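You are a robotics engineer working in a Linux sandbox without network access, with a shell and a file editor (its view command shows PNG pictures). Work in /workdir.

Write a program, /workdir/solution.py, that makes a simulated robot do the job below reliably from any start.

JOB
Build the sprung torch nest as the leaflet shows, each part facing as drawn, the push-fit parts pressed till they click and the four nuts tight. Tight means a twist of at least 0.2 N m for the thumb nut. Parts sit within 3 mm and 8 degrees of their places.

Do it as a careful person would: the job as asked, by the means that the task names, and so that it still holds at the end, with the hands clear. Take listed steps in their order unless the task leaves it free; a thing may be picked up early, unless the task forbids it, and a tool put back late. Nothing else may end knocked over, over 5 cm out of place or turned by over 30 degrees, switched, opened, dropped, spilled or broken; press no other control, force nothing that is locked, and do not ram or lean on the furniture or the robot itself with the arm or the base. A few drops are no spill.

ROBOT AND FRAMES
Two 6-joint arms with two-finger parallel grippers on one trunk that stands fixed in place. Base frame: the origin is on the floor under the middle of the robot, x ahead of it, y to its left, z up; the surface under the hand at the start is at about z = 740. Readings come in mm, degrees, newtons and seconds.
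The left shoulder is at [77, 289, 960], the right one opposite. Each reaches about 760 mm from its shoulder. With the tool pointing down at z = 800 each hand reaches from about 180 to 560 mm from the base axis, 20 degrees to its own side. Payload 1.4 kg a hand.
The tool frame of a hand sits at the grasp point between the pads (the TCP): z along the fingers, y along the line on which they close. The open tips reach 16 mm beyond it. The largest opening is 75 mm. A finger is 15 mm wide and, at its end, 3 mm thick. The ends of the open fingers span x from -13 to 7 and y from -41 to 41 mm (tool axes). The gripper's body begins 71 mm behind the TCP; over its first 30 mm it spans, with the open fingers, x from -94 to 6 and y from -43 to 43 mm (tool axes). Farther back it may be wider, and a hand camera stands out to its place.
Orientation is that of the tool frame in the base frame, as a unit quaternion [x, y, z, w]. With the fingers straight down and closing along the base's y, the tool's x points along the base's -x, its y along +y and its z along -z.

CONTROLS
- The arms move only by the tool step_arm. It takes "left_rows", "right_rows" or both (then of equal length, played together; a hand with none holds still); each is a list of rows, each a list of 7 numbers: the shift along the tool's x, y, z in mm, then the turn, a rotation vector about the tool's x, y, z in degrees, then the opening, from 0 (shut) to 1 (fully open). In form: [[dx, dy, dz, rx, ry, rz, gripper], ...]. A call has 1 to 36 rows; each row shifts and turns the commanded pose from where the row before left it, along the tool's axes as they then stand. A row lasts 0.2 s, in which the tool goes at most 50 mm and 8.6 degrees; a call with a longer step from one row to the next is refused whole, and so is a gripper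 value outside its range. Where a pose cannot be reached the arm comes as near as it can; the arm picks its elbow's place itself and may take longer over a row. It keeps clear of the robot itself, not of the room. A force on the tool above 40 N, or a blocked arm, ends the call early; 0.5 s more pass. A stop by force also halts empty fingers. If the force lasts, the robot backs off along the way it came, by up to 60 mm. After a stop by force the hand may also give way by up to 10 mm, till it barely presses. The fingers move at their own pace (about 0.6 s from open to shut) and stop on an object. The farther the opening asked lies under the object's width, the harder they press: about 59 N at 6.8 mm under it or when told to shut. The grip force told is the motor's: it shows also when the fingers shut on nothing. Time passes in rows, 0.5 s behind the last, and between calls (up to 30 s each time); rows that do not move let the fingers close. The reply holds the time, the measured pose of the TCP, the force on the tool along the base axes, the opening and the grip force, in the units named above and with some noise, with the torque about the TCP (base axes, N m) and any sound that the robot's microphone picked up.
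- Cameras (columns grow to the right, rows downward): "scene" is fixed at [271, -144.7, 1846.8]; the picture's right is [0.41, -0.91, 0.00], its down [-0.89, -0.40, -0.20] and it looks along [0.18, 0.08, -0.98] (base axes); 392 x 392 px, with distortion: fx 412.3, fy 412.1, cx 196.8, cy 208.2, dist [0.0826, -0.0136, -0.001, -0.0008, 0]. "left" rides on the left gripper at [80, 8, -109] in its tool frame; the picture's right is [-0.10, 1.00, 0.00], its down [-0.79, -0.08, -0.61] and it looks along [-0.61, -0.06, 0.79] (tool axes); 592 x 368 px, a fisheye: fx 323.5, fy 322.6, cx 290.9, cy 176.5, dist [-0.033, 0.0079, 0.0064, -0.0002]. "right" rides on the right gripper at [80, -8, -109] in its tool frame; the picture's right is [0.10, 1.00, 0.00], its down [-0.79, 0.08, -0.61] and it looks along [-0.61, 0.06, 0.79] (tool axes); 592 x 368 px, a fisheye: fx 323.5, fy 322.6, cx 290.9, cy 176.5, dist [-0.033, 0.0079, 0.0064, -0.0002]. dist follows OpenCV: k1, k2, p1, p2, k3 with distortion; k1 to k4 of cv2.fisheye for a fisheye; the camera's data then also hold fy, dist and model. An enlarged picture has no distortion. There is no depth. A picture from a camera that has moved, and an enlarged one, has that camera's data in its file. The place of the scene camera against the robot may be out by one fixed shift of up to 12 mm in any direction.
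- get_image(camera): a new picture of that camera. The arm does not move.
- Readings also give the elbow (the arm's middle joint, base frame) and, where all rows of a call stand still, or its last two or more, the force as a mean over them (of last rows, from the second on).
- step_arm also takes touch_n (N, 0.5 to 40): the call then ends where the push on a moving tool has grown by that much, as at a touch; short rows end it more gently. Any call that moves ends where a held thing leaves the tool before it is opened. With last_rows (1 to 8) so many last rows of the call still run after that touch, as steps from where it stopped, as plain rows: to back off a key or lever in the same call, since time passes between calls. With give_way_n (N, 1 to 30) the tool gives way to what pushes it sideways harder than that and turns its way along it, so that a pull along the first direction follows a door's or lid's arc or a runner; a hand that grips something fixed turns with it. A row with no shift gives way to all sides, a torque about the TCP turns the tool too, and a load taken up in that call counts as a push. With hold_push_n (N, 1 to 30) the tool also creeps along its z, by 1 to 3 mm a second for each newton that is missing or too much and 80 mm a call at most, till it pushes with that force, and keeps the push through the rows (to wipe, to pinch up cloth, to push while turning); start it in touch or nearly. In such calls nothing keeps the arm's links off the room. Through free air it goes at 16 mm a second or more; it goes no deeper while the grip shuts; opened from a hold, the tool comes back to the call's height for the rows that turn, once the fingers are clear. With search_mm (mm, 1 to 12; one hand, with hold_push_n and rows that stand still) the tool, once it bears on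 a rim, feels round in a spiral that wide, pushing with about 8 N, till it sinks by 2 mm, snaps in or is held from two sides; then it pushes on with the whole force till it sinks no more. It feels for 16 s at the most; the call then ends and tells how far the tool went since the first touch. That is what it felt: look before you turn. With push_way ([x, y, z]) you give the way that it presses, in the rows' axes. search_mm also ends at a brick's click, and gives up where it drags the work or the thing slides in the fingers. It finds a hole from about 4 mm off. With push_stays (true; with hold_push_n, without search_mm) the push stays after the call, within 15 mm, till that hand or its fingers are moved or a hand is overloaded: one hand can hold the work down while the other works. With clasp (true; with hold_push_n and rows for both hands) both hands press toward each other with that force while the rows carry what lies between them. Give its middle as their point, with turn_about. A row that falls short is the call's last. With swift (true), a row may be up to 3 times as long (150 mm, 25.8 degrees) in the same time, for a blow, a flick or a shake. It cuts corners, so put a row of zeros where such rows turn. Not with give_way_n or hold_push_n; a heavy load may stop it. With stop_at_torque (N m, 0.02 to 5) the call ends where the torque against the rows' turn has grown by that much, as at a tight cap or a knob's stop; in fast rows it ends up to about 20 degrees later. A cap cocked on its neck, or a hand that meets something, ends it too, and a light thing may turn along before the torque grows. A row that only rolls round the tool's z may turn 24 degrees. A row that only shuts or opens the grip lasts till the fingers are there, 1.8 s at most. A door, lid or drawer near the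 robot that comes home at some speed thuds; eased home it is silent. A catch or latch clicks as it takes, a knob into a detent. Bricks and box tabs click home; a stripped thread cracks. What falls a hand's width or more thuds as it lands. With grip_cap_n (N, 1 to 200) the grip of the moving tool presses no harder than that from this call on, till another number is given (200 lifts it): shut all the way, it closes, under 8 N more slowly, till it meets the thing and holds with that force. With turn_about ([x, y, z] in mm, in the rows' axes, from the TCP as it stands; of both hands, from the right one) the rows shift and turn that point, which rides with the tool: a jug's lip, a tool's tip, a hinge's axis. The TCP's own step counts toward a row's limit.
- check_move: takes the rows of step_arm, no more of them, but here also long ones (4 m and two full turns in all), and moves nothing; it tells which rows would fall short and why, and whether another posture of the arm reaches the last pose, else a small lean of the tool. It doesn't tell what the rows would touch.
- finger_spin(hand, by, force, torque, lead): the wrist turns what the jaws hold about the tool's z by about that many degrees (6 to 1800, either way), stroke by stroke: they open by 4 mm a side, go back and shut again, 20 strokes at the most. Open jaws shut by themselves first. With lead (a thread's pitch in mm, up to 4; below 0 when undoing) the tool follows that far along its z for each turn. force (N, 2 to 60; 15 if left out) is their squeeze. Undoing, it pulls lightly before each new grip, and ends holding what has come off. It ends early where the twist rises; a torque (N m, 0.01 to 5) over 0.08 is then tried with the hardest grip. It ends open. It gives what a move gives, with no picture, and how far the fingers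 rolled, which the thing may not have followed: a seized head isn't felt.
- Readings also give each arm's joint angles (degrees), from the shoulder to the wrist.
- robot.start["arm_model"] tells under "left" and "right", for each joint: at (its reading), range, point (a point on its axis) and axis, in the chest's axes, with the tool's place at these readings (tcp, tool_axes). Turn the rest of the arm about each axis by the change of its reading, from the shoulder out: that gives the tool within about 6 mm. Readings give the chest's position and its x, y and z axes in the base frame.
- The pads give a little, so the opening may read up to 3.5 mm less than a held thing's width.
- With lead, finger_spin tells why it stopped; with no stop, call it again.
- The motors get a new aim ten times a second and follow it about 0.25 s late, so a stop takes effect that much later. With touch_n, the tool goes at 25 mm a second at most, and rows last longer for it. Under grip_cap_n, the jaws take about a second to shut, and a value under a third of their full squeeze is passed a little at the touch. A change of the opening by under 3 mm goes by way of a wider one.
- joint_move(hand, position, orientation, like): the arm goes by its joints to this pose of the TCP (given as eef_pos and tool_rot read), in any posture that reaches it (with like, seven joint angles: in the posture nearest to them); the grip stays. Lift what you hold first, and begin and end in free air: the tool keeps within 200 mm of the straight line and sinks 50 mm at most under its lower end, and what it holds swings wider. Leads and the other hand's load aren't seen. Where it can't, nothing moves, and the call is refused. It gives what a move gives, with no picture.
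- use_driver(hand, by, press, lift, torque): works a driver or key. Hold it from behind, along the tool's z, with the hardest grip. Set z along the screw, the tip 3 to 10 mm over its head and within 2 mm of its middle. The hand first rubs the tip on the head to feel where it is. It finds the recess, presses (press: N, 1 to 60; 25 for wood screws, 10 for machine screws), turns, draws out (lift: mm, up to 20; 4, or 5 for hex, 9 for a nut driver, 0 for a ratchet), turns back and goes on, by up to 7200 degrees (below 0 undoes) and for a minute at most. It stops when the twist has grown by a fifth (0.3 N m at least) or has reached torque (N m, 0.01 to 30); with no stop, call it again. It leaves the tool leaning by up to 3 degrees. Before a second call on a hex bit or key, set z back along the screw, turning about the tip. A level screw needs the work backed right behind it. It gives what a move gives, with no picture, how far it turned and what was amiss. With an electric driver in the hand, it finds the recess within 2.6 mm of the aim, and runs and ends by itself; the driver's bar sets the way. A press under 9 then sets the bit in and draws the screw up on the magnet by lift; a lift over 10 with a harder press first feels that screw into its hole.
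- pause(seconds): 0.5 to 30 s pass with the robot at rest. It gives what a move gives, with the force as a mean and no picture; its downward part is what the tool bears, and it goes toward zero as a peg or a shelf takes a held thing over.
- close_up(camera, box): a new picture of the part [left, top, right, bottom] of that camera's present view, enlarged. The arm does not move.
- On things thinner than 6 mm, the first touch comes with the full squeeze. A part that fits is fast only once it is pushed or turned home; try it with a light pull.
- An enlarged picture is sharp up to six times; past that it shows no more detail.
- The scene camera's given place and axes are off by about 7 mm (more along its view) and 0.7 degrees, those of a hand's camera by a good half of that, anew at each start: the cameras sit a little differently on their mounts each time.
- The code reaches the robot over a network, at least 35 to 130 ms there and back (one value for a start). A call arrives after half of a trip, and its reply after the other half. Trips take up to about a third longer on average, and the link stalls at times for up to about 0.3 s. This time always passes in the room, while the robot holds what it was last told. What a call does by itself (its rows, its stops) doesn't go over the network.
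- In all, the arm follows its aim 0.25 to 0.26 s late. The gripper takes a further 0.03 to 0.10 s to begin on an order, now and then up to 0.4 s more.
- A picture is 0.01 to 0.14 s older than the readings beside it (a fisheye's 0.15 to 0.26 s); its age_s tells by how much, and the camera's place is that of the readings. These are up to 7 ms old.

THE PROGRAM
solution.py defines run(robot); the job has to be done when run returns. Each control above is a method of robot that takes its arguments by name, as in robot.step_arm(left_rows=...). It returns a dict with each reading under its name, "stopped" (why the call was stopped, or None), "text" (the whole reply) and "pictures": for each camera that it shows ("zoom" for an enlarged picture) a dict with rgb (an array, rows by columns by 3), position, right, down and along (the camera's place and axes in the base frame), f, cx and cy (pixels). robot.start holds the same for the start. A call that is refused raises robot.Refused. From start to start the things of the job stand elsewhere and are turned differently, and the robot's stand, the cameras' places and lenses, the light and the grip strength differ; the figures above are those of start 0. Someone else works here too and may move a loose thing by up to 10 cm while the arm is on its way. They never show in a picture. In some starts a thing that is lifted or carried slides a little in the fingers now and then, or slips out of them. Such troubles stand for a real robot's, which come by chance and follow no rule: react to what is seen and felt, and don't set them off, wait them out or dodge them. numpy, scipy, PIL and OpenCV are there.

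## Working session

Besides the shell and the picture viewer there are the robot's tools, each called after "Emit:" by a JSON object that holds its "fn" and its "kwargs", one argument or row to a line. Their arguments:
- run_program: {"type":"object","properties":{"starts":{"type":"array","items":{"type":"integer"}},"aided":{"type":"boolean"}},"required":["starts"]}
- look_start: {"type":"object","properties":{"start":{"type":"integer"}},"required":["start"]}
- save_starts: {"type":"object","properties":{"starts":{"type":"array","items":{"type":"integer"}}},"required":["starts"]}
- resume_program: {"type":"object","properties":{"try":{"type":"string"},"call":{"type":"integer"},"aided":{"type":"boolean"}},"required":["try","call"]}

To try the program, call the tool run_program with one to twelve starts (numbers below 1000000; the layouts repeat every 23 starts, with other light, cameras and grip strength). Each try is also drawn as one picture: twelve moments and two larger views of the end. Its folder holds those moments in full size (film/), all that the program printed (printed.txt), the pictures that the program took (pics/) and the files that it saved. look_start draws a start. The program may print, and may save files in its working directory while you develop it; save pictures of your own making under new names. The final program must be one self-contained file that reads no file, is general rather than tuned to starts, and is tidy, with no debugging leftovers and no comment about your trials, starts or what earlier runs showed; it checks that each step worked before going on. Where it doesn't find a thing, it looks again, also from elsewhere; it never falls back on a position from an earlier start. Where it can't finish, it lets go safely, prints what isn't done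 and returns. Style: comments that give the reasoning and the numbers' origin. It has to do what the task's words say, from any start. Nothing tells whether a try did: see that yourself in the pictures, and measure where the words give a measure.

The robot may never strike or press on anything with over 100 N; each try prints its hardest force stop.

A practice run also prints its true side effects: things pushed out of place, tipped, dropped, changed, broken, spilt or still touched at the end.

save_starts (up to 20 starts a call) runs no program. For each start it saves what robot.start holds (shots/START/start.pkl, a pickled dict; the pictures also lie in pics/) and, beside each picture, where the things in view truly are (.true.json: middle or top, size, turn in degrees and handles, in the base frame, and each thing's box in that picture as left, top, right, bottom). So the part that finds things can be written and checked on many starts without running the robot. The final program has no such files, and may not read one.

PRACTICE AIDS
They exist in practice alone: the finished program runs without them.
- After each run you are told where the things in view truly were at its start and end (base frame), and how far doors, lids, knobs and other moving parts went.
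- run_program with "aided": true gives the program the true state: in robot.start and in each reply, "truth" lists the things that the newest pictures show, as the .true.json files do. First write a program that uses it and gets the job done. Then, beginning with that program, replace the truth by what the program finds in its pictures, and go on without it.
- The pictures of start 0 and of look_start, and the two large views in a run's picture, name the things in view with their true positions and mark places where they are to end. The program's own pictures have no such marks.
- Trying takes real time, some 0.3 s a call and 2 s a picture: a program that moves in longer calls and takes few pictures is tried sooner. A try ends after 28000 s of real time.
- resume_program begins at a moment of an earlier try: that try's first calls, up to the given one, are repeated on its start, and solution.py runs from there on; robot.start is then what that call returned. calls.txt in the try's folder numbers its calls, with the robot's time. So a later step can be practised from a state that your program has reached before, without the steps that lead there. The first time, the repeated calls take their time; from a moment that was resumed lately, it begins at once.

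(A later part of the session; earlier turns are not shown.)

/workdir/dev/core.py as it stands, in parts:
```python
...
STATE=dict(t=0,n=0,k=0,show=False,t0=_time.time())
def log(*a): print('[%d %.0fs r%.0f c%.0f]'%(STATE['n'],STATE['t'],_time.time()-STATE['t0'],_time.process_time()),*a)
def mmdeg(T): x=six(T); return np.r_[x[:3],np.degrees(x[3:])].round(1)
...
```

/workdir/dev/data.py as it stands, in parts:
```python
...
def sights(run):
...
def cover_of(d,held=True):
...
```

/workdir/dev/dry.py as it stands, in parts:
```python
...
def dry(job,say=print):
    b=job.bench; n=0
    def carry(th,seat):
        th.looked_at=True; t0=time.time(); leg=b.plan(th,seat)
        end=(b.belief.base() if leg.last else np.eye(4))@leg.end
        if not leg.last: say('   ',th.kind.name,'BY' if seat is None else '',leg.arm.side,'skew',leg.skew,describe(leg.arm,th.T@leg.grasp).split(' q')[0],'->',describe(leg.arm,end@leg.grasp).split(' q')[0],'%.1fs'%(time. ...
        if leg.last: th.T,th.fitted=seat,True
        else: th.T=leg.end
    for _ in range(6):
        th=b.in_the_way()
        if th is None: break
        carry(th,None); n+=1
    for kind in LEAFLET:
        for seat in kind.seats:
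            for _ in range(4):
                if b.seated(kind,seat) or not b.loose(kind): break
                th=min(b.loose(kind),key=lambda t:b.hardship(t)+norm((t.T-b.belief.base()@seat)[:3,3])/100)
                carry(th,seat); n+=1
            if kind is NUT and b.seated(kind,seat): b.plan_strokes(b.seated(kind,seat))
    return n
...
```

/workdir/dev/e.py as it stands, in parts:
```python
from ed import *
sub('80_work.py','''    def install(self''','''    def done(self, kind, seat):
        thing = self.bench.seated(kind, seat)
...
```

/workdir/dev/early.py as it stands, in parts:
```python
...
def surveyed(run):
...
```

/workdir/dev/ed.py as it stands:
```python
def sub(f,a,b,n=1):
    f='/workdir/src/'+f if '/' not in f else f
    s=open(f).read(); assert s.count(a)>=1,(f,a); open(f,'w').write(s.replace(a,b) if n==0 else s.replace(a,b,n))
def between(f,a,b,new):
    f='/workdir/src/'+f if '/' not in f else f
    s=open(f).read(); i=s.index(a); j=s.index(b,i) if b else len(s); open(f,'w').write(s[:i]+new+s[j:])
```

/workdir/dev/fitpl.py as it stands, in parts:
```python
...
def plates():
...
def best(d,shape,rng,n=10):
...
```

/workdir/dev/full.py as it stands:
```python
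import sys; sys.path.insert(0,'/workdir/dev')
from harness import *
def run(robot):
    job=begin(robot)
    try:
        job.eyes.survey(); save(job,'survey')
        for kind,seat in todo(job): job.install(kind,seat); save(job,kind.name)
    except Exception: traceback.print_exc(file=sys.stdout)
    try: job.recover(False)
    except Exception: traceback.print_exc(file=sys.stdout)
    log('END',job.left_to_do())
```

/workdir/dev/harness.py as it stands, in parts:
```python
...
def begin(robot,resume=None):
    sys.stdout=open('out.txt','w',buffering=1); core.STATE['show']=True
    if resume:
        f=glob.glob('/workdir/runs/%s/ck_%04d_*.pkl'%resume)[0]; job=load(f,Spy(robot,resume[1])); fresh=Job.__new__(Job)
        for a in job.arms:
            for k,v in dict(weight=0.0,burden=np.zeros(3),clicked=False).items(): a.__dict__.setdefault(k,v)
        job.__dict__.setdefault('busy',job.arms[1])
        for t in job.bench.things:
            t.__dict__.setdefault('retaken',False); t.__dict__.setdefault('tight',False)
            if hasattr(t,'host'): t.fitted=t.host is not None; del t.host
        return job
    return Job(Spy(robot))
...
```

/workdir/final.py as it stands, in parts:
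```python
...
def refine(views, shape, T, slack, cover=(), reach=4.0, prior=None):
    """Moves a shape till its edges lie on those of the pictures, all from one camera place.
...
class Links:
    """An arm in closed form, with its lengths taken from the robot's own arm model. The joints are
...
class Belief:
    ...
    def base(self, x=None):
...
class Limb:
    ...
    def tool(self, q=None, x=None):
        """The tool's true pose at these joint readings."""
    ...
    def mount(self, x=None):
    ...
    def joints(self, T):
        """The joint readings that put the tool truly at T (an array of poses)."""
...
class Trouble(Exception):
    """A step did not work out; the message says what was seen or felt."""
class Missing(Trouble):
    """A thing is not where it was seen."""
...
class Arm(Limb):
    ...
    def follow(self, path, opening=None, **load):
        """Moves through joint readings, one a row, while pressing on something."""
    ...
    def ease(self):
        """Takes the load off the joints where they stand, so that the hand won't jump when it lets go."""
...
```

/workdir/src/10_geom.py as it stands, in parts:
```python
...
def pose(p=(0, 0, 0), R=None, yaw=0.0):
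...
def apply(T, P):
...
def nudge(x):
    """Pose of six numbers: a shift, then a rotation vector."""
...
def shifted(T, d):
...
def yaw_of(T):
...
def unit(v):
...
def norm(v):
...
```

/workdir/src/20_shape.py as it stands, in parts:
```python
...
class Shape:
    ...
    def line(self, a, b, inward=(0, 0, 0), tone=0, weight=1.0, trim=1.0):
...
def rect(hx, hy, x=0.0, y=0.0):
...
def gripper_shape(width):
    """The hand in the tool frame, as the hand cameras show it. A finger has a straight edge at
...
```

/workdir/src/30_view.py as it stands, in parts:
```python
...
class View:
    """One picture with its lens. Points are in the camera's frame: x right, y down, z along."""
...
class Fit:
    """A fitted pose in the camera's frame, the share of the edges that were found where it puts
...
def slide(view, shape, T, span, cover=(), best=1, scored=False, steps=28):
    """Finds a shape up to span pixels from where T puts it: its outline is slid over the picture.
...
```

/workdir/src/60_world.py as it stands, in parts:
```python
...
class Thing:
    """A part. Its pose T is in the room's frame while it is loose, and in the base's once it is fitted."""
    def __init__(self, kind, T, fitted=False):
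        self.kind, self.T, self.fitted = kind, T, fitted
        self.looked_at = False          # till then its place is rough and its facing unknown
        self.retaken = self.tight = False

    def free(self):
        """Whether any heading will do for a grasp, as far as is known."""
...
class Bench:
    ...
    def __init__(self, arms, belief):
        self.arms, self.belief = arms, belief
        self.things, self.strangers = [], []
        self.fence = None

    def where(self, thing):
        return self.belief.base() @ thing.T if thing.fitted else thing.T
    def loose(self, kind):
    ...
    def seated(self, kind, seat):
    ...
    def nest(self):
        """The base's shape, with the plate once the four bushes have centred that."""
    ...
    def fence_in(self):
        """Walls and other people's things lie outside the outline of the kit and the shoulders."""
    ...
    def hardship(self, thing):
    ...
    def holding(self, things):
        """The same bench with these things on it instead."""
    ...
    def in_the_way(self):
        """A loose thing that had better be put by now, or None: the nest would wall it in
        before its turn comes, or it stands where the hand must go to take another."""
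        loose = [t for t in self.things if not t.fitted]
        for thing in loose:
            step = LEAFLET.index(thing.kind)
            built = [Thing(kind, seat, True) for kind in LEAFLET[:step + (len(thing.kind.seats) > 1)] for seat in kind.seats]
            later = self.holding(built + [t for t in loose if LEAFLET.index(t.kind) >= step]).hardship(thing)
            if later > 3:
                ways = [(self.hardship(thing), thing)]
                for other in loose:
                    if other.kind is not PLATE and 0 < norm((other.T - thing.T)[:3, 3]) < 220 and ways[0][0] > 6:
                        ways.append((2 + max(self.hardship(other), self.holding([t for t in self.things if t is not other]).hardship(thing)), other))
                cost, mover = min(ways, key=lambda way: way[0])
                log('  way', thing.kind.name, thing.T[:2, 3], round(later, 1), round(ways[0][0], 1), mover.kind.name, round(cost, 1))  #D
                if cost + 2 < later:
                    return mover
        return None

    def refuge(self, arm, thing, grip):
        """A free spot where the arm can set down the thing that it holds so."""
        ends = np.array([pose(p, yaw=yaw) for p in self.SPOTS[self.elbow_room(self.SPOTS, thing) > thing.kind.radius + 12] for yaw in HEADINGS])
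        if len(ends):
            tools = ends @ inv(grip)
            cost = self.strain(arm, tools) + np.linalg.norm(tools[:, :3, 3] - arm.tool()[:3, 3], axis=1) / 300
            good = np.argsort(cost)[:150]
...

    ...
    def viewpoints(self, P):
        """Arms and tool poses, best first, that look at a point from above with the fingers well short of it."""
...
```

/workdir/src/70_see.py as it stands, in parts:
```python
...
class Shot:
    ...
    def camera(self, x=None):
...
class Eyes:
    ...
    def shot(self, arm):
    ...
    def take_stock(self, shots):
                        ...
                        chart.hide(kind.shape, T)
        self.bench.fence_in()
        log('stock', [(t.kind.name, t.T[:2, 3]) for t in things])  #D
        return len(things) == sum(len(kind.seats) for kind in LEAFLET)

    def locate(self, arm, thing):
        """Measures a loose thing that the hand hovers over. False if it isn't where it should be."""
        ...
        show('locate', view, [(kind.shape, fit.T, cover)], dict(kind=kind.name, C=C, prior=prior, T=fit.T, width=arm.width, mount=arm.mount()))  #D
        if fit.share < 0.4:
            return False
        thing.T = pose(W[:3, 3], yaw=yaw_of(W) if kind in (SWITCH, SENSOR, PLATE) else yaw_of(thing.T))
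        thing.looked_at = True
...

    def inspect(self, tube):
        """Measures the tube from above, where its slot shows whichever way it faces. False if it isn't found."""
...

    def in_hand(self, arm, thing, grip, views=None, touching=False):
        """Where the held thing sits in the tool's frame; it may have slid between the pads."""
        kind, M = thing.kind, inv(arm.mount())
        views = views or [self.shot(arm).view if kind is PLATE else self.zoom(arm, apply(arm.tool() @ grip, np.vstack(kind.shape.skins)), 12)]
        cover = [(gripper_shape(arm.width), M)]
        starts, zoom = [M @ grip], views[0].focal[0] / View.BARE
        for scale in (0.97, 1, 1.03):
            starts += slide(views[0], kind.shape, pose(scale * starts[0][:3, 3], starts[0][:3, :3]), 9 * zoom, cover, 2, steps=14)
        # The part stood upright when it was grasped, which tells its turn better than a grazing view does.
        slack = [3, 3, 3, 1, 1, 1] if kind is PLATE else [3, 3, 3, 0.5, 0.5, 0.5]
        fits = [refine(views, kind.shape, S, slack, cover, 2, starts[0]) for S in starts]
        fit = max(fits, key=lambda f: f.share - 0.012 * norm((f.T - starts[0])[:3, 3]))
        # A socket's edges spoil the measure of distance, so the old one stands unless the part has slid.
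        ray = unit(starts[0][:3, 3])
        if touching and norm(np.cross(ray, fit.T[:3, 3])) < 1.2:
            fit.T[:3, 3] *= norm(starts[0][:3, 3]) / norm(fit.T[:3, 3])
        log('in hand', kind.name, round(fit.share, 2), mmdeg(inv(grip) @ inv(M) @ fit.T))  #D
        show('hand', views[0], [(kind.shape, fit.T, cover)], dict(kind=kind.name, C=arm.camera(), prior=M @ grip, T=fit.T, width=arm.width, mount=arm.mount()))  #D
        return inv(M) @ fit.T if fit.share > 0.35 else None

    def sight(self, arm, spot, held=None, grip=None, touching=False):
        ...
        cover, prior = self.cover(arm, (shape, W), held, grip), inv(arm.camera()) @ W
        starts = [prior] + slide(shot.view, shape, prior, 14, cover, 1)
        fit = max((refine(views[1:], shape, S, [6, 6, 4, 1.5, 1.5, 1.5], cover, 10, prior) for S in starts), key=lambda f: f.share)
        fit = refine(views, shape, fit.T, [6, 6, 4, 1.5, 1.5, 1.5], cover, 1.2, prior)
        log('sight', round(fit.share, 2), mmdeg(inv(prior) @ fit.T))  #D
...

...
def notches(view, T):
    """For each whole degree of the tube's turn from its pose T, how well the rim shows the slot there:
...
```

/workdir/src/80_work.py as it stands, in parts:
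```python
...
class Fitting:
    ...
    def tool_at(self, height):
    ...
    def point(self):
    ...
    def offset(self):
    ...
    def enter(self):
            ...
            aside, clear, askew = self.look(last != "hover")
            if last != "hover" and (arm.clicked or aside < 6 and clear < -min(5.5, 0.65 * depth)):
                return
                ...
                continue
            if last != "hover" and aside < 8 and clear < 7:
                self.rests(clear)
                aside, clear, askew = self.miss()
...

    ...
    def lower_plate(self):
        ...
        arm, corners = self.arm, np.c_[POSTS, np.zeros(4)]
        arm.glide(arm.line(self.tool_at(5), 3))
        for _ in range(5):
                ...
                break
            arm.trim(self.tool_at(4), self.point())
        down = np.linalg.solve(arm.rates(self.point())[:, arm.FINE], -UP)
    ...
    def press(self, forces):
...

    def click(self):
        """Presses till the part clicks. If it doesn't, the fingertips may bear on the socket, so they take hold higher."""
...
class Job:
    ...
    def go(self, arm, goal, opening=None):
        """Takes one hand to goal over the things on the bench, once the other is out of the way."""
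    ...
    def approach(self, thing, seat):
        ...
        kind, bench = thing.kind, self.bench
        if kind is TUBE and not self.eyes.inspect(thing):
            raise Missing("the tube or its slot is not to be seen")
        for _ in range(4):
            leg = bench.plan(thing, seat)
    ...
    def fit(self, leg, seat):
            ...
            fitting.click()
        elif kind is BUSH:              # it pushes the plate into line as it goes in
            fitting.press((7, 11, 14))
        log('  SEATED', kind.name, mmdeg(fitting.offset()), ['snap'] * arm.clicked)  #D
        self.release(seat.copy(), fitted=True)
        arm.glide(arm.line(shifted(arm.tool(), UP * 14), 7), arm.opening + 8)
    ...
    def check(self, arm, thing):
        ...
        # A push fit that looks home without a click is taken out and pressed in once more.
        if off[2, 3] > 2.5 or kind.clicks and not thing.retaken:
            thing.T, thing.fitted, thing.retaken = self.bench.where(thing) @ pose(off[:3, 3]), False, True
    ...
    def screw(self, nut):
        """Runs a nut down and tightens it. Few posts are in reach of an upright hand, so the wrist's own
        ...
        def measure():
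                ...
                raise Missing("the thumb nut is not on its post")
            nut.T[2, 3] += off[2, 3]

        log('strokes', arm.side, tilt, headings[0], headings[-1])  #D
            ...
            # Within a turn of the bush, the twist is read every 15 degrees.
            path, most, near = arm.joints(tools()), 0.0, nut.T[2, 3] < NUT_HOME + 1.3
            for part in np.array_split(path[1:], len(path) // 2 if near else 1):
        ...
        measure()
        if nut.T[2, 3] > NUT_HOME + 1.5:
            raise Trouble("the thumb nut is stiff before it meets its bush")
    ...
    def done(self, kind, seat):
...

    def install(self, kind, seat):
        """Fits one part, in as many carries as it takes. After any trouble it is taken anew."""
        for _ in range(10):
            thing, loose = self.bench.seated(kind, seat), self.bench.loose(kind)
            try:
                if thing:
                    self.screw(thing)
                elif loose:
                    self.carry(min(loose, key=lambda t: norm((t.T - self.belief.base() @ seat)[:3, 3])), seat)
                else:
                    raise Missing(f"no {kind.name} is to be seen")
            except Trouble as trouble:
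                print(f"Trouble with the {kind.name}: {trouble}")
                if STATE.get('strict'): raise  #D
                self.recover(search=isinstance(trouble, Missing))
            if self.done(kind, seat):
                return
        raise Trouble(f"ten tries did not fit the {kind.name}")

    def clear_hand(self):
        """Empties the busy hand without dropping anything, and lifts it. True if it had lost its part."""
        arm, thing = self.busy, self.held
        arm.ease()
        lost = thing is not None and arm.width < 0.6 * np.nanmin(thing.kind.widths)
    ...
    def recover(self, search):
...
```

```bash
cd /workdir/dev; cat > fitpl2.py <<'E'
from fitpl import *
import time
D=plates(); rng=np.random.default_rng(0)
def multi(d,T0,starts,slack,reach,shape=None):
    cov=cover_of(d,False)
    return max((refine([d['whole']],shape or PLATE.shape,T0@pose(s),slack,cov,reach,T0) for s in starts),key=lambda f:f.share)
S5=[(0,0,0),(3,3,0),(3,-3,0),(-3,3,0),(-3,-3,0)]
C=np.c_[POSTS,np.zeros(4)]
for d in D:
    ref=best(d,PLATE.shape,rng,10)[0]; out=[]
    for k in range(4):
        T0=ref.T@nudge(np.r_[rng.normal(0,3,2),rng.normal(0,1.5),np.radians(rng.normal(0,1,3))])
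        t=time.time(); f=multi(d,T0,S5,[10,10,10,4,4,4],10); dt=time.time()-t
        out.append('%.2f/%.1f'%(f.share,np.linalg.norm((apply(inv(ref.T)@f.T,C)-C)[:,:2],axis=1).max()))
    print(d['run'],d['n'],'%.2f'%ref.share,mmdeg(inv(d['B'])@ref.T),*out,'%.1fs'%dt)
E
OMP_NUM_THREADS=1 python3 fitpl2.py
```

```text
039_start0 225 0.76 [-0.1  0.2 83.7  0.4 -0.2  0. ] 0.76/0.0 0.76/0.0 0.76/0.0 0.76/0.0 0.4s
039_start0 229 0.76 [-1.7 -1.7 58.  -0.5  0.9  0.1] 0.76/0.0 0.75/0.0 0.76/0.0 0.75/0.0 0.3s
039_start0 232 0.74 [ 1.1 -0.1 48.3  0.4 -0.3  0.1] 0.74/0.0 0.74/0.0 0.74/0.0 0.74/0.0 0.4s
039_start0 235 0.74 [ 1.5 -0.3 48.1  0.2 -0.3 -0.3] 0.74/0.0 0.74/0.0 0.74/0.0 0.74/0.0 0.3s
039_start1 216 0.64 [ 3.2 -0.5 86.3 -0.8 -0.5 -0.4] 0.64/0.0 0.64/0.0 0.64/0.0 0.64/0.0 0.3s
039_start1 220 0.65 [-0.7 -2.3 60.7 -1.3  0.9  0.2] 0.65/0.0 0.65/0.0 0.65/0.0 0.65/0.0 0.3s
039_start1 223 0.61 [ 1.   1.1 47.7 -0.1 -0.   0.2] 0.61/0.0 0.61/0.0 0.61/0.0 0.61/0.0 0.3s
039_start1 226 0.64 [ 0.7 -1.5 47.9 -0.3  0.  -0.1] 0.64/0.0 0.64/0.0 0.26/12.7 0.64/0.1 0.3s
039_start1 229 0.62 [ 1.6  2.5 49.4  0.5 -0.3  0.3] 0.62/0.0 0.32/14.2 0.62/0.0 0.33/9.7 0.3s
039_start1 232 0.62 [ 1.6  2.2 49.7  0.7 -0.2  0.5] 0.62/0.0 0.62/0.0 0.61/0.0 0.62/0.0 0.3s
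039_start1 235 0.62 [ 1.6  1.4 48.7  0.6 -0.3  0.7] 0.62/0.7 0.61/0.0 0.61/0.0 0.61/0.0 0.3s
039_start2 190 0.61 [ 0.2 -1.7 75.3 -0.4  0.3 -0.4] 0.61/0.0 0.61/1.0 0.61/0.0 0.61/0.0 0.3s
039_start2 194 0.63 [ 1.2  3.3 76.4 -0.3 -0.8  0.1] 0.63/0.0 0.63/0.0 0.63/0.0 0.62/0.0 0.3s
039_start2 198 0.63 [-1.2 -2.3 58.8 -1.5  0.5  0.1] 0.63/0.0 0.63/0.0 0.63/0.0 0.63/0.0 0.3s
039_start2 201 0.64 [-1.4  0.5 51.5 -0.4  0.1  0.6] 0.63/0.0 0.63/0.1 0.63/0.0 0.63/0.0 0.3s
039_start2 204 0.63 [-0.2  0.7 52.4  0.4  0.4  0.7] 0.62/0.0 0.63/0.0 0.63/0.0 0.63/0.0 0.5s
039_start2 207 0.62 [-0.1  0.6 49.9  0.5  0.2  0.8] 0.62/0.0 0.62/0.1 0.62/0.0 0.62/0.0 0.3s
039_start2 210 0.61 [-0.1  0.5 49.9  0.5  0.2  0.9] 0.61/0.0 0.61/0.0 0.61/0.0 0.61/0.0 0.3s
039_start2 213 0.62 [-0.1  0.4 49.9  0.6  0.2  1. ] 0.62/0.0 0.62/0.0 0.61/0.0 0.62/0.0 0.3s
039_start3 200 0.73 [-0.6 -3.1 85.8  0.7  0.8  0.2] 0.73/0.0 0.73/0.0 0.73/0.0 0.73/0.0 0.3s
039_start3 204 0.69 [ 0.4 -2.1 59.2 -0.5 -0.4 -0. ] 0.69/0.0 0.69/0.0 0.69/0.0 0.69/0.0 0.3s
039_start3 207 0.66 [-0.6 -0.7 49.9 -0.2  0.   0.4] 0.66/0.0 0.66/0.0 0.66/0.0 0.66/0.0 0.3s
039_start4 193 0.61 [ 2.3 -1.9 89.6  0.4  0.3  0.8] 0.30/4.8 0.60/0.0 0.60/0.0 0.60/0.0 0.4s
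039_start4 197 0.56 [ 0.3 -2.  59.5 -0.6 -0.6 -0.4] 0.56/0.0 0.56/0.0 0.54/0.0 0.28/7.9 0.3s
039_start4 200 0.55 [ 0.4  0.5 52.1  0.7 -0.2  0.7] 0.55/0.0 0.55/0.0 0.55/0.0 0.33/3.3 0.3s
039_start11 223 0.68 [ 2.7 -2.5 87.2 -0.7  0.4 -0.2] 0.68/0.0 0.68/0.0 0.68/0.0 0.68/0.0 0.3s
039_start11 227 0.69 [-3.1 -3.7 51.7 -0.7  1.2 -0.4] 0.68/0.0 0.68/0.0 0.68/0.0 0.68/0.0 0.3s
039_start11 267 0.68 [ 6.4 -2.4 91.1 -0.1 -0.5 -0.4] 0.67/0.1 0.67/0.2 0.67/0.1 0.67/0.1 0.3s
039_start11 270 0.68 [ 2.8  3.8 87.5  0.2 -1.  -1.5] 0.68/0.1 0.68/0.1 0.68/0.1 0.68/0.1 0.3s
039_start11 274 0.66 [ 1.8  7.6 77.5  0.1 -0.2 -1.8] 0.66/0.0 0.66/0.0 0.66/0.0 0.66/0.0 0.3s
039_start11 278 0.67 [ 0.9  5.  76.9 -0.5  0.4 -2.3] 0.67/0.0 0.67/0.0 0.67/0.0 0.67/0.0 0.3s
039_start11 282 0.67 [-0.   4.2 74.9 -0.6  2.3 -2.5] 0.67/0.0 0.67/0.0 0.66/0.0 0.67/0.0 0.3s
039_start11 285 0.66 [-0.2  3.9 72.8 -0.4  3.6 -2.7] 0.27/5.0 0.66/0.0 0.66/0.0 0.66/0.1 0.3s
039_start11 289 0.66 [ 1.   4.7 77.7 -0.9  0.5 -1.2] 0.66/0.0 0.66/0.2 0.66/0.0 0.66/0.0 0.3s
039_start11 293 0.67 [-0.7  7.1 78.3  0.6 -0.1 -0.4] 0.67/0.0 0.67/0.0 0.67/0.0 0.67/0.0 0.3s
039_start11 296 0.67 [ 0.2 10.8 77.5 -0.  -0.2 -0.5] 0.68/0.0 0.68/0.0 0.67/0.0 0.68/0.0 0.4s
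039_start11 300 0.67 [ 0.5  0.9 80.9 -0.5 -0.3 -0.6] 0.67/0.0 0.67/0.0 0.67/0.0 0.67/0.0 0.3s
039_start11 304 0.67 [-0.7 -2.  60.9 -2.4  0.3  0.2] 0.67/0.0 0.67/0.1 0.67/0.0 0.67/0.0 0.3s
039_start11 307 0.62 [-0.4 -1.4 49.1 -0.2  0.   0. ] 0.58/0.8 0.62/0.0 0.62/0.0 0.34/8.9 0.4s
039_start11 310 0.60 [ 0.3 -0.8 49.3 -0.2 -0.2 -0.2] 0.60/0.0 0.60/0.0 0.60/0.0 0.60/0.0 0.4s
```

```bash
cd /workdir; cat > /tmp/e2.py <<'E'
import sys; sys.path.insert(0,'/workdir/dev')
from ed import *
f='60_world.py'
sub(f,'''            later = self.holding(built + [t for t in loose if LEAFLET.index(t.kind) >= step]).hardship(thing)
''','''            # The survey's places may be 10 mm off, so the part is taken to stand that much nearer to the nest.
            nearer = Thing(thing.kind, shifted(thing.T, 10 * unit((self.belief.base() - thing.T)[:3, 3])))
            later = self.holding(built + [t for t in loose if t is not thing and LEAFLET.index(t.kind) >= step]).hardship(nearer)
''')
sub(f,'''        self.fence = None
''','''        self.fence = None
        self.sorted_out = False         # whether the loose things are known to be in nobody's way
''')
sub(f,'''        loose = [t for t in self.things if not t.fitted]
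        for thing in loose:
''','''        loose = [t for t in self.things if not t.fitted]
        for thing in [] if self.sorted_out else loose:
''')
sub(f,'''                if cost + 2 < later:
                    return mover
        return None
''','''                if cost + 2 < later and mover.put_by < 2:
                    mover.put_by += 1
                    return mover
        self.sorted_out = True
        return None

    def easiest(self, kind, seat):
        """The loose part of a kind that is best fetched for this seat; 100 mm of way count as one point."""
        if not self.loose(kind):
            raise Missing(f"no {kind.name} is to be seen")
        return min(self.loose(kind), key=lambda t: min(self.hardship(t), 99) + norm((t.T - self.belief.base() @ seat)[:3, 3]) / 100)
''')
sub(f,'''        self.retaken = self.tight = False
''','''        self.retaken = self.tight = False
        self.put_by = 0                 # how often it was moved out of the way
''')
f='70_see.py'
sub(f,'''        self.bench.fence_in()
''','''        self.bench.fence_in()
        self.bench.sorted_out = False
''')
between(f,"    def inspect(self","    def in_hand(",'''    def inspect(self, thing):
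        """Measures a loose thing from high above, where the tube's slot shows whichever way it faces. False if it isn't found."""
        kind, votes, edges = thing.kind, np.zeros(360), thing.kind.shape.edges[:, :3]
        for arm, T in self.bench.viewpoints(thing.T[:3, 3] + UP * 0.55 * kind.height)[:4]:
            self.go(arm, T, arm.FULL)
            thing.looked_at = False
            if not self.locate(arm, thing):
                continue
            if kind is not TUBE:
                return True
            view, prior = self.zoom(arm, apply(thing.T, edges[edges[:, 2] > 100]), 10), inv(arm.camera()) @ thing.T
            fits = [refine([view], kind.shape, S, [5, 5, 5, 1, 1, 0.1], (), 1.5) for S in [prior] + slide(view, kind.shape, prior, 24, (), 2)]
            votes += np.roll(notches(view, max(fits, key=lambda f: f.share).T), round(yaw_of(thing.T)))
            best = votes.argmax()
            rival = np.roll(votes, -best)[12:-12].max()
            log('slot', best, round(votes[best], 1), round(rival, 1))  #D
            if votes[best] > 4 + 2.5 * rival:
                thing.T = pose(thing.T[:3, 3], yaw=best)
                return True
        return False

''')
between(f,"    def in_hand(","        log('in hand'",'''    def in_hand(self, arm, thing, grip, views=None, touching=False):
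        """Where the held thing sits in the tool's frame; it may have slid between the pads."""
        kind, M = thing.kind, inv(arm.mount())
        views = views or [self.shot(arm).view if kind is PLATE else self.zoom(arm, apply(arm.tool() @ grip, np.vstack(kind.shape.skins)), 12)]
        cover, prior = [(gripper_shape(arm.width), M)], M @ grip
        if kind is PLATE:
            fit = find_near(views[-1], kind.shape, prior, [10, 10, 10, 4, 4, 4], cover)
        else:
            starts, zoom = [prior], views[0].focal[0] / View.BARE
            for scale in (0.97, 1, 1.03):
                starts += slide(views[0], kind.shape, pose(scale * prior[:3, 3], prior[:3, :3]), 9 * zoom, cover, 2, steps=14)
            # The part stood upright when it was grasped, which tells its turn better than a grazing view does.
            fits = [refine(views, kind.shape, S, [3, 3, 3, 0.5, 0.5, 0.5], cover, 2, prior) for S in starts]
            fit = max(fits, key=lambda f: f.share - 0.012 * norm((f.T - prior)[:3, 3]))
            # A socket's edges spoil the measure of distance, so the old one stands unless the part has slid.
            if touching and norm(np.cross(unit(prior[:3, 3]), fit.T[:3, 3])) < 1.2:
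                fit.T[:3, 3] *= norm(prior[:3, 3]) / norm(fit.T[:3, 3])
''')
sub(f,'''        starts = [prior] + slide(shot.view, shape, prior, 14, cover, 1)
        fit = max((refine(views[1:], shape, S, [6, 6, 4, 1.5, 1.5, 1.5], cover, 10, prior) for S in starts), key=lambda f: f.share)
''','''        fit = find_near(shot.view, shape, prior, [6, 6, 4, 1.5, 1.5, 1.5], cover)
''')
f='30_view.py'
open('/workdir/src/'+f,'a').write('''

def find_near(view, shape, T, slack, cover):
    """The best fit of a large thing within some millimetres of T. Long parallel edges let a fit
    stick to the wrong ones, so it starts from more and more places till the match is good."""
    fit = Fit(T)
    for step, good in ((0, 0.65), (4, 0.5), (9, 0)):
        starts = [T @ pose((x, y, 0)) for x in (-step, 0, step) for y in (-step, 0, step) if x or y] or [T] + slide(view, shape, T, 14, cover)
        fit = max([fit] + [refine([view], shape, S, slack, cover, 10, T) for S in starts], key=lambda f: f.share)
        if fit.share > good:
            break
    return fit
''')
f='80_work.py'
sub(f,"aside < 6 and clear < -min(5.5, 0.65 * depth)):","aside < min(6, depth / 2) and clear < -min(5.5, 0.7 * depth)):")
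sub(f,'''            if last != "hover" and aside < 8 and clear < 7:
''','''            if last != "hover" and aside < 8 and -2 < clear < 7 and self.kind is not PLATE:
''')
sub(f,"self.tool_at(5), 3","self.tool_at(8), 3")
sub(f,"self.tool_at(4), self.point()","self.tool_at(7), self.point()")
sub(f,'''    def click(self):''','''    def wriggle(self):
        """Pressed alone, a bush locks on the rim of a hole that is off centre. Turned to and fro, it pushes the plate into line."""
        arm = self.arm
        for force in (7, 10, 13):
            if self.offset()[2, 3] < 2.5:
                return
            arm.ease()
            P, T = pose(self.point()), arm.tool()
            swings = [shifted(P @ pose(yaw=7 * math.sin(k * math.pi / 4)) @ inv(P) @ T, -UP * k / 6) for k in range(1, 25)]
            arm.press(self.point(), force)
            arm.follow(np.clip(arm.joints(np.array(swings)), Links.LOW, Links.HIGH), force=-force * UP)
            arm.ease()
            arm.follow([arm.q] * 3, force=-3 * UP)
            log('  wriggled', force, mmdeg(self.offset()), arm.reply[arm.side + '_wrist_force'])  #D

    def click(self):''')
sub(f,'''        elif kind is BUSH:              # it pushes the plate into line as it goes in
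            fitting.press((7, 11, 14))
''','''        elif kind is BUSH:
            fitting.wriggle()
            fitting.press((7, 12))
''')
sub(f,'''        if kind is TUBE and not self.eyes.inspect(thing):
            raise Missing("the tube or its slot is not to be seen")
''','''        if (kind is TUBE or not thing.looked_at and bench.hardship(thing) > 10) and not self.eyes.inspect(thing):
            raise Missing(f"the {kind.name} is not where it was seen")
''')
between(f,"    def install(","    def clear_hand",'''    def install(self, kind, seat):
        """Fits one part, in as many carries as it takes. After any trouble it is taken anew."""
        troubles = 0
        for _ in range(20):
            try:
                if self.bench.seated(kind, seat):
                    self.screw(self.bench.seated(kind, seat))
                elif mover := self.bench.in_the_way():
                    self.carry(mover, None)
                else:
                    self.carry(self.bench.easiest(kind, seat), seat)
            except Trouble as trouble:
                print(f"Trouble with the {kind.name}: {trouble}")
                if STATE.get('strict'): raise  #D
                troubles += 1
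                self.recover(search=isinstance(trouble, Missing))
            if self.done(kind, seat):
                return
            if troubles == 7:
                break
        raise Trouble(f"many tries did not fit the {kind.name}")

''')
sub('/workdir/dev/harness.py',"t.__dict__.setdefault('retaken',False);","t.__dict__.setdefault('retaken',False); t.__dict__.setdefault('put_by',0);")
sub('/workdir/dev/harness.py',"        job.__dict__.setdefault('busy'","        job.bench.__dict__.setdefault('sorted_out',True); job.__dict__.setdefault('busy'")
sub('/workdir/dev/dry.py',"th=min(b.loose(kind),key=lambda t:b.hardship(t)+norm((t.T-b.belief.base()@seat)[:3,3])/100)","th=b.easiest(kind,seat)")
E
python3 /tmp/e2.py; grep -h -E "seen" -A0 runs/039*/out.txt | wc -l; for s in 0 1 2 3 4 11; do python3 dev/lg.py 039_start$s | grep -E "limit switch.*last" | sed 's/.*|//' | cut -c1-330; done; grep -h "sight" runs/039*/out.txt | awk '{ if ($6<0.47) print }' | head -40
```

```text
437
 L0.87
 L0.89 (0.5,-1.6,c11.4,1°) peck (1.6,4.6,c0.4,1°) rests 0.5 peck (3.1,3.9,c0.2,1°) rests 0.3 peck (3.7,3.1,c0.1,0°) rests 0.2 peck (3.7,4.3,c0.0,0°) rests 0.0 peck (2.6,4.3,c-0.0,1°) rests -0.0 peck (1.3,0.5,c-1.2,2°) harder heard: snap (0.8,0.1,c-6.7,2°)♪snap SEATED s0.50/2.5 E0.86/z1.4
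 L0.80
 L0.71 h0.76/2.7 (2.3,-0.9,c7.5,1°) peck (-3.1,3.1,c-0.4,2°) rests -0.0 peck heard: snap (0.1,1.6,c-6.9,2°)♪snap SEATED E0.83/z0.7
 L0.79
 L0.87 (1.9,0.7,c12.7,1°) peck heard: snap (-0.2,0.3,c-6.3,1°)♪snap SEATED E0.71/z0.4
 L0.76
 L0.94 (1.3,-1.8,c10.5,1°) peck heard: snap (0.7,0.2,c-6.3,1°)♪snap SEATED E0.92/z0.9
 L0.75
 L0.80 (2.6,-0.8,c11.7,1°) peck heard: snap (0.1,0.4,c-6.5,0°)♪snap SEATED E0.62/z0.2
 L0.80
 L0.73 h0.68/2.8 s0.50/2.2 (-0.3,2.5,c13.5,0°) peck (1.1,2.2,c-0.2,1°) rests -0.0 peck heard: snap (0.1,1.3,c-5.8,1°)♪snap SEATED E0.72/z0.3
[434 823s r1346 c97] sight 0.46 [-0.7  1.   0.7  0.1 -0.1  0.2]
[676 1309s r2394 c132] sight 0.4 [-0.6 -0.3 -0.8  0.1  0.5  0.6]
[699 1355s r2507 c134] sight 0.4 [-1.3 -0.  -0.8  0.1  0.2  0.2]
[227 457s r690 c54] sight 0.24 [ 1.1 -0.9 -0.4 -1.7  0.7  0.7]
[228 450s r695 c61] sight 0.41 [ 1.6 -0.2 -2.3 -0.7  0.4 -1. ]
[255 498s r795 c64] sight 0.44 [-0.2 -2.4 -2.  -0.3  0.4  0.6]
[357 670s r1192 c81] sight 0.4 [ 0.2 -0.4 -1.1 -0.4 -0.2  0. ]
[515 966s r1804 c101] sight 0.45 [-0.4 -0.4  0.4 -0.3 -0.2  0. ]
```

```bash
cd /workdir; python3 dev/mont.py v/s.png 2 1.3 runs/039_start0/dbg/0676_sight.jpg runs/039_start0/dbg/0434_sight.jpg runs/039_start2/dbg/0357_sight.jpg runs/039_start2/dbg/0515_sight.jpg
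```

```text
(no output)
```

View /workdir/v/s.png

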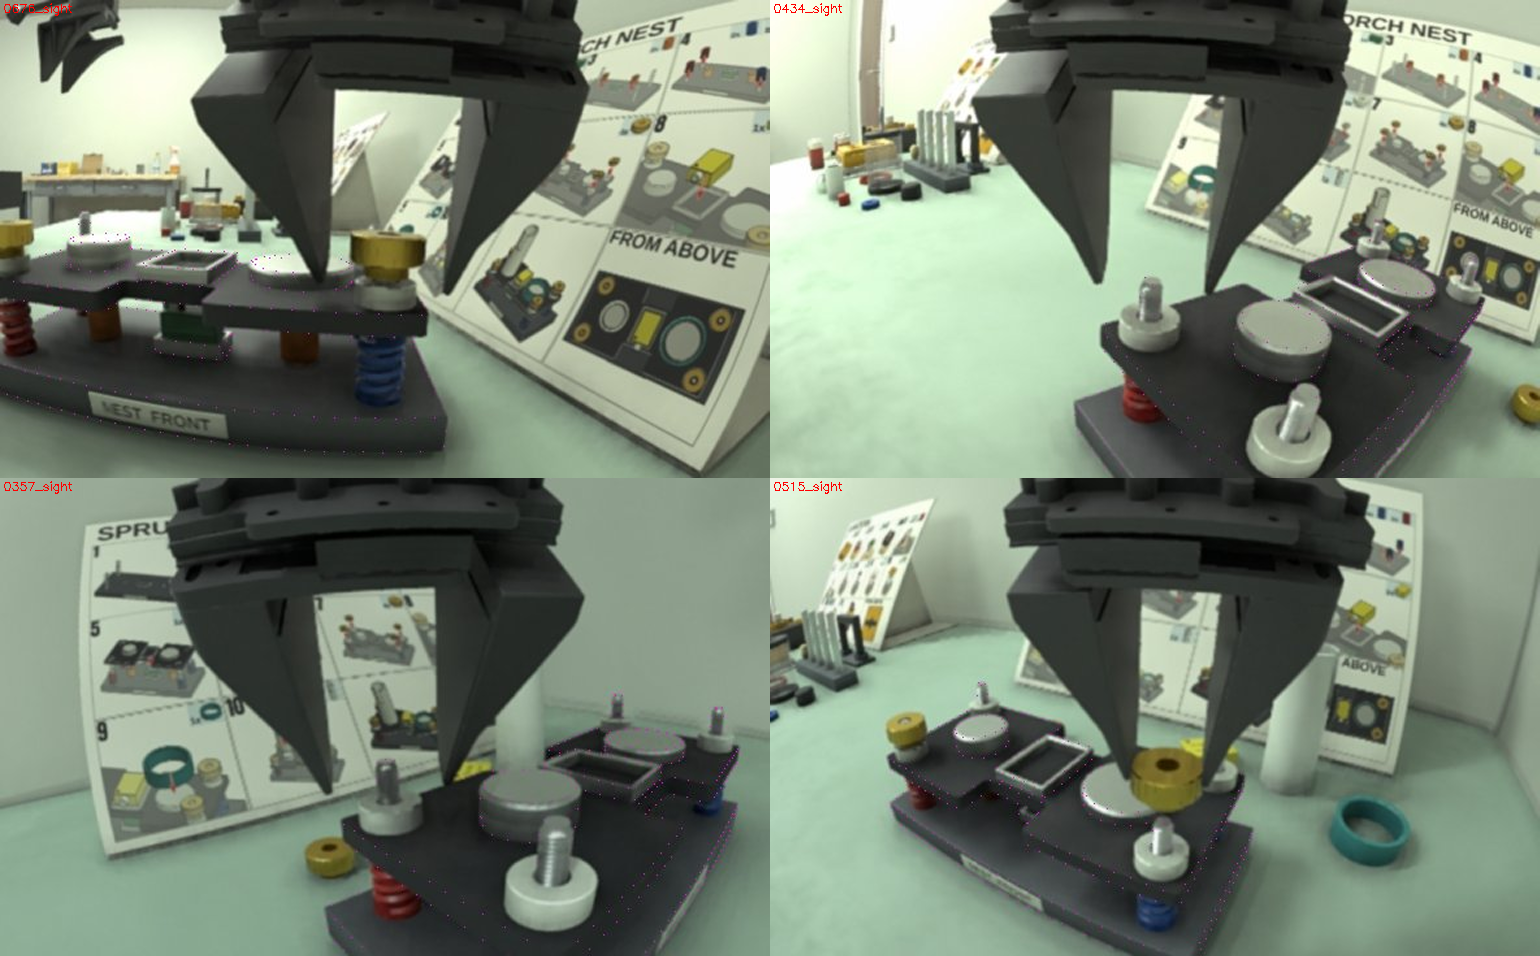

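```bash
cd /workdir; cat > /tmp/e3.py <<'E'
import sys; sys.path.insert(0,'/workdir/dev')
from ed import *
between('30_view.py',"    fit = Fit(T)\n    for step, good",None,'''    fits = []
    for step, good in ((0, 0.6), (3.5, 0.42), (8, 0)):
        starts = [T @ pose((x, y, 0)) for x, y in rect(step, step)] if step else [T]
        starts += slide(view, shape, T, 14 + 3 * step, cover)
        fits += [refine([view], shape, S, slack, cover, 10, T) for S in starts]
        fit = max(fits, key=lambda f: f.share - 0.004 * norm((f.T - T)[:3, 3]))
        if fit.share > good:
            break
    return fit
''')
E
python3 /tmp/e3.py; cd dev; cat > neg.py <<'E'
from data import *
rng=np.random.default_rng(0); out=[]
for run in ('039_start0','039_start2','039_start1'):
    S=sights(run)
    for d in S[::3]:
        shape=NEST if d['n']>(434 if run[-1]=='0' else 357) else BASE
        cov=cover_of(d) if d['hand'] else []
        T=d['B']; a=rng.uniform(0,6.3); r=rng.uniform(25,100)
        f=find_near(d['whole'],shape,T@pose((r*math.cos(a),r*math.sin(a),0)),[6,6,4,1.5,1.5,1.5],cov)
        g=find_near(d['whole'],shape,T@nudge(np.r_[rng.normal(0,3,3),rng.normal(0,.01,3)]),[6,6,4,1.5,1.5,1.5],cov)
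        out.append((f.share,norm((f.T-T)[:3,3]),g.share,norm((g.T-T)[:3,3])))
o=np.array(out); w=o[:,1]>6
print(len(o),'wrong shares',np.sort(o[w,0])[-12:],'right shares',np.sort(o[:,2])[:12],'right dist',np.sort(o[:,3])[-12:])
E
OMP_NUM_THREADS=1 python3 neg.py
```

```text
76 wrong shares [0.28 0.29 0.3  0.3  0.3  0.3  0.32 0.32 0.34 0.35 0.43 0.44] right shares [0.23 0.26 0.28 0.32 0.32 0.33 0.33 0.34 0.36 0.37 0.37 0.37] right dist [ 1.61  1.65  1.85  2.07  2.27  2.41  3.59  5.22  7.87  8.51 11.42 26.7 ]
```

```bash
cd /workdir; cat > /tmp/e4.py <<'E'
import sys; sys.path.insert(0,'/workdir/dev')
from ed import *
sub('70_see.py','''        if fit.share < 0.4:
            raise Missing("the nest is not where it was")
''','''        # Dark edges on dark leave a true match as low as 0.35; a false one that good lies farther off.
        if fit.share < 0.3 + 0.01 * norm((fit.T - prior)[:3, 3]):
            raise Missing("the nest is not where it was")
''')
E
python3 /tmp/e4.py; tail -n 16 src/30_view.py; python3 - <<'E'
import sys; sys.path.insert(0,'/workdir/dev')
import core; print('ok')
E
grep -n "twist" runs/039_start2/out.txt | awk '$6>0.3' | cut -c1-160 | head -20; python3 dev/lg.py 039_start2 | grep "thumb nut" | cut -c1-900
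```

```text
    poses = [pose(R=turn(np.cross(mid, view.ray(u.mean(0) + d[tuple(k)])))) @ T for k in tops]
    return [(S, score[tuple(k)] / weight.sum()) for S, k in zip(poses, tops)] if scored else poses


def find_near(view, shape, T, slack, cover):
    """The best fit of a large thing within some millimetres of T. Long parallel edges let a fit
    stick to the wrong ones, so it starts from more and more places till the match is good."""
    fits = []
    for step, good in ((0, 0.6), (3.5, 0.42), (8, 0)):
        starts = [T @ pose((x, y, 0)) for x, y in rect(step, step)] if step else [T]
        starts += slide(view, shape, T, 14 + 3 * step, cover)
        fits += [refine([view], shape, S, slack, cover, 10, T) for S in starts]
        fit = max(fits, key=lambda f: f.share - 0.004 * norm((f.T - T)[:3, 3]))
        if fit.share > good:
            break
    return fit
ok
432:[499 940s r1761 c97]   twist 0.33 18 63.9 24.2 [2.5, -3.0, -0.3] [-0.11, -0.1, 0.32]
433:[500 941s r1765 c97]   twist 0.44 18 63.9 24.2 [6.9, -5.7, 0.0] [0.03, 0.14, 0.45]
434:[501 942s r1768 c97]   twist 0.55 18 63.9 24.2 [-4.6, 1.2, 0.2] [-0.04, 0.08, 0.53]
500:[615 1195s r2403 c113]   twist 0.51 15 65.5 24.0 [-2.9, -2.4, 1.4] [0.0, 0.16, 0.49]
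357 670s thumb nut left last (464,31) h-40 t30 (550,27) h-30 t30 | L0.93 h0.85/1.7 s0.51/1.2 (-0.6,0.8,c8.2,1°) peck s0.54/2.4 (0.4,0.7,c-7.3,1°) down0.1 SEATED s0.53/1.8 E0.75/z-0.8 strokes left 40 120.0 0.0 E0.83/z-1.0 0.15 0.16 0.15 0.11 E0.83/z0.2 0.19 0.13 0.19 0.18 E0.82/z-0.1 0.16 0.14 0.20 0.17 E0.83/z0.1 0.19 0.16 0.15 0.21 E0.80/z0.2 0.14 0.11 0.05 0.09 0.13 0.17 0.20 0.20 0.10 0.13 0.09 0.13 0.13 0.17 0.22 0.26 0.06 0.17 0.33 0.44 0.55 s0.54/1.4 E0.89/z-0.2
506 946s thumb nut right last (408,-217) h10 t25 (550,-149) h20 t25 | L0.85 s0.45/0.7 (0.5,0.0,c10.6,0°) peck (-1.8,-0.5,c-6.0,1°) down1.3 SEATED E0.78/z-0.6 strokes right 30 180.0 40.0 E0.89/z-1.1 0.15 0.18 0.14 0.18 E0.85/z0.2 0.16 0.04 0.14 0.14 E0.83/z0.0 0.19 0.15 0.17 0.16 s0.53/2.1 E0.82/z1.7 0.18 0.15 0.14 0.51 E0.82/z-1.1
Trouble with the thumb nut: no hand can bring the thumb nut to its place
Trouble with the thumb nut: no hand can bring the thumb nut to its place
Trouble with the thumb nut: no hand can bring the thumb nut to its place
Trouble with the thumb nut: no hand can bring the thumb nut to its place
Trouble with the thumb nut: no hand can bring the thumb nut to its place
Trouble with the thumb nut: no hand can bring the thumb nut to its place
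Trouble with the thumb nut: no hand can bring the thumb nut to its place
Trouble with the thumb nut: no hand can bring the thumb nut to its place
Trouble with the thumb nut: no hand can bring the thumb nut to its place
Trouble with the thumb nut: no hand can bring the thumb nut to its place
core.Trouble: ten tries did not fit the thumb nut END ['thumb nut', 'thumb nut', 'sensor', 'ring', 'tube']
```

```bash
cd /workdir; cat > /tmp/e5.py <<'E'
import sys; sys.path.insert(0,'/workdir/dev')
from ed import *
between('60_world.py',"    def easiest(","    def refuge(",'''    def easiest(self, kind, seat):
        """The loose part of a kind that is best fetched for this seat, 100 mm of way counting as one point.
        One that is stuck on the seat comes first."""
        def cost(thing):
            way = norm((thing.T - self.belief.base() @ seat)[:2, 3])
            return -1 if way < 15 else min(self.hardship(thing), 99) + way / 100
        if not self.loose(kind):
            raise Missing(f"no {kind.name} is to be seen")
        return min(self.loose(kind), key=cost)

''')
f='80_work.py'
sub(f,"            nut.T[2, 3] += off[2, 3]\n","            nut.T[2, 3] += 0.6 * off[2, 3]      # a picture errs by up to 1.7 mm, so the count of turns keeps a say\n")
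sub(f,"NUT_HOME + 1.3","NUT_HOME + 1.5")
sub(f,"nut.T[2, 3] > NUT_HOME + 1.5:","nut.T[2, 3] > NUT_HOME + 1.8:")
sub(f,"off[2, 3] > 2.5 or","off[2, 3] > 3 or")
E
python3 /tmp/e5.py; cp dev/full.py solution.py; cd dev; OMP_NUM_THREADS=1 python3 - <<'E'
from dry import *
job=surveyed('016_start11'); print(dry(job))
E
```

```text
[0 0s r3 c4]   way thumb nut [668. -48.] 4.9 1.9 thumb nut 1.9
    thumb nut BY right skew 0 (660,-49) h10 t45 -> (542,-325) h-0 t45 2.3s
    limit switch  left skew 0 (526,116) h-0 t18 -> (348,101) h-40 t18 1.5s
    blue spring  left skew 0 (589,309) h70 t45 -> (418,54) h-30 t45 2.1s
    tube  right skew 0 (654,-313) h-30 t40 -> (496,-245) h-50 t40 2.6s
23
```

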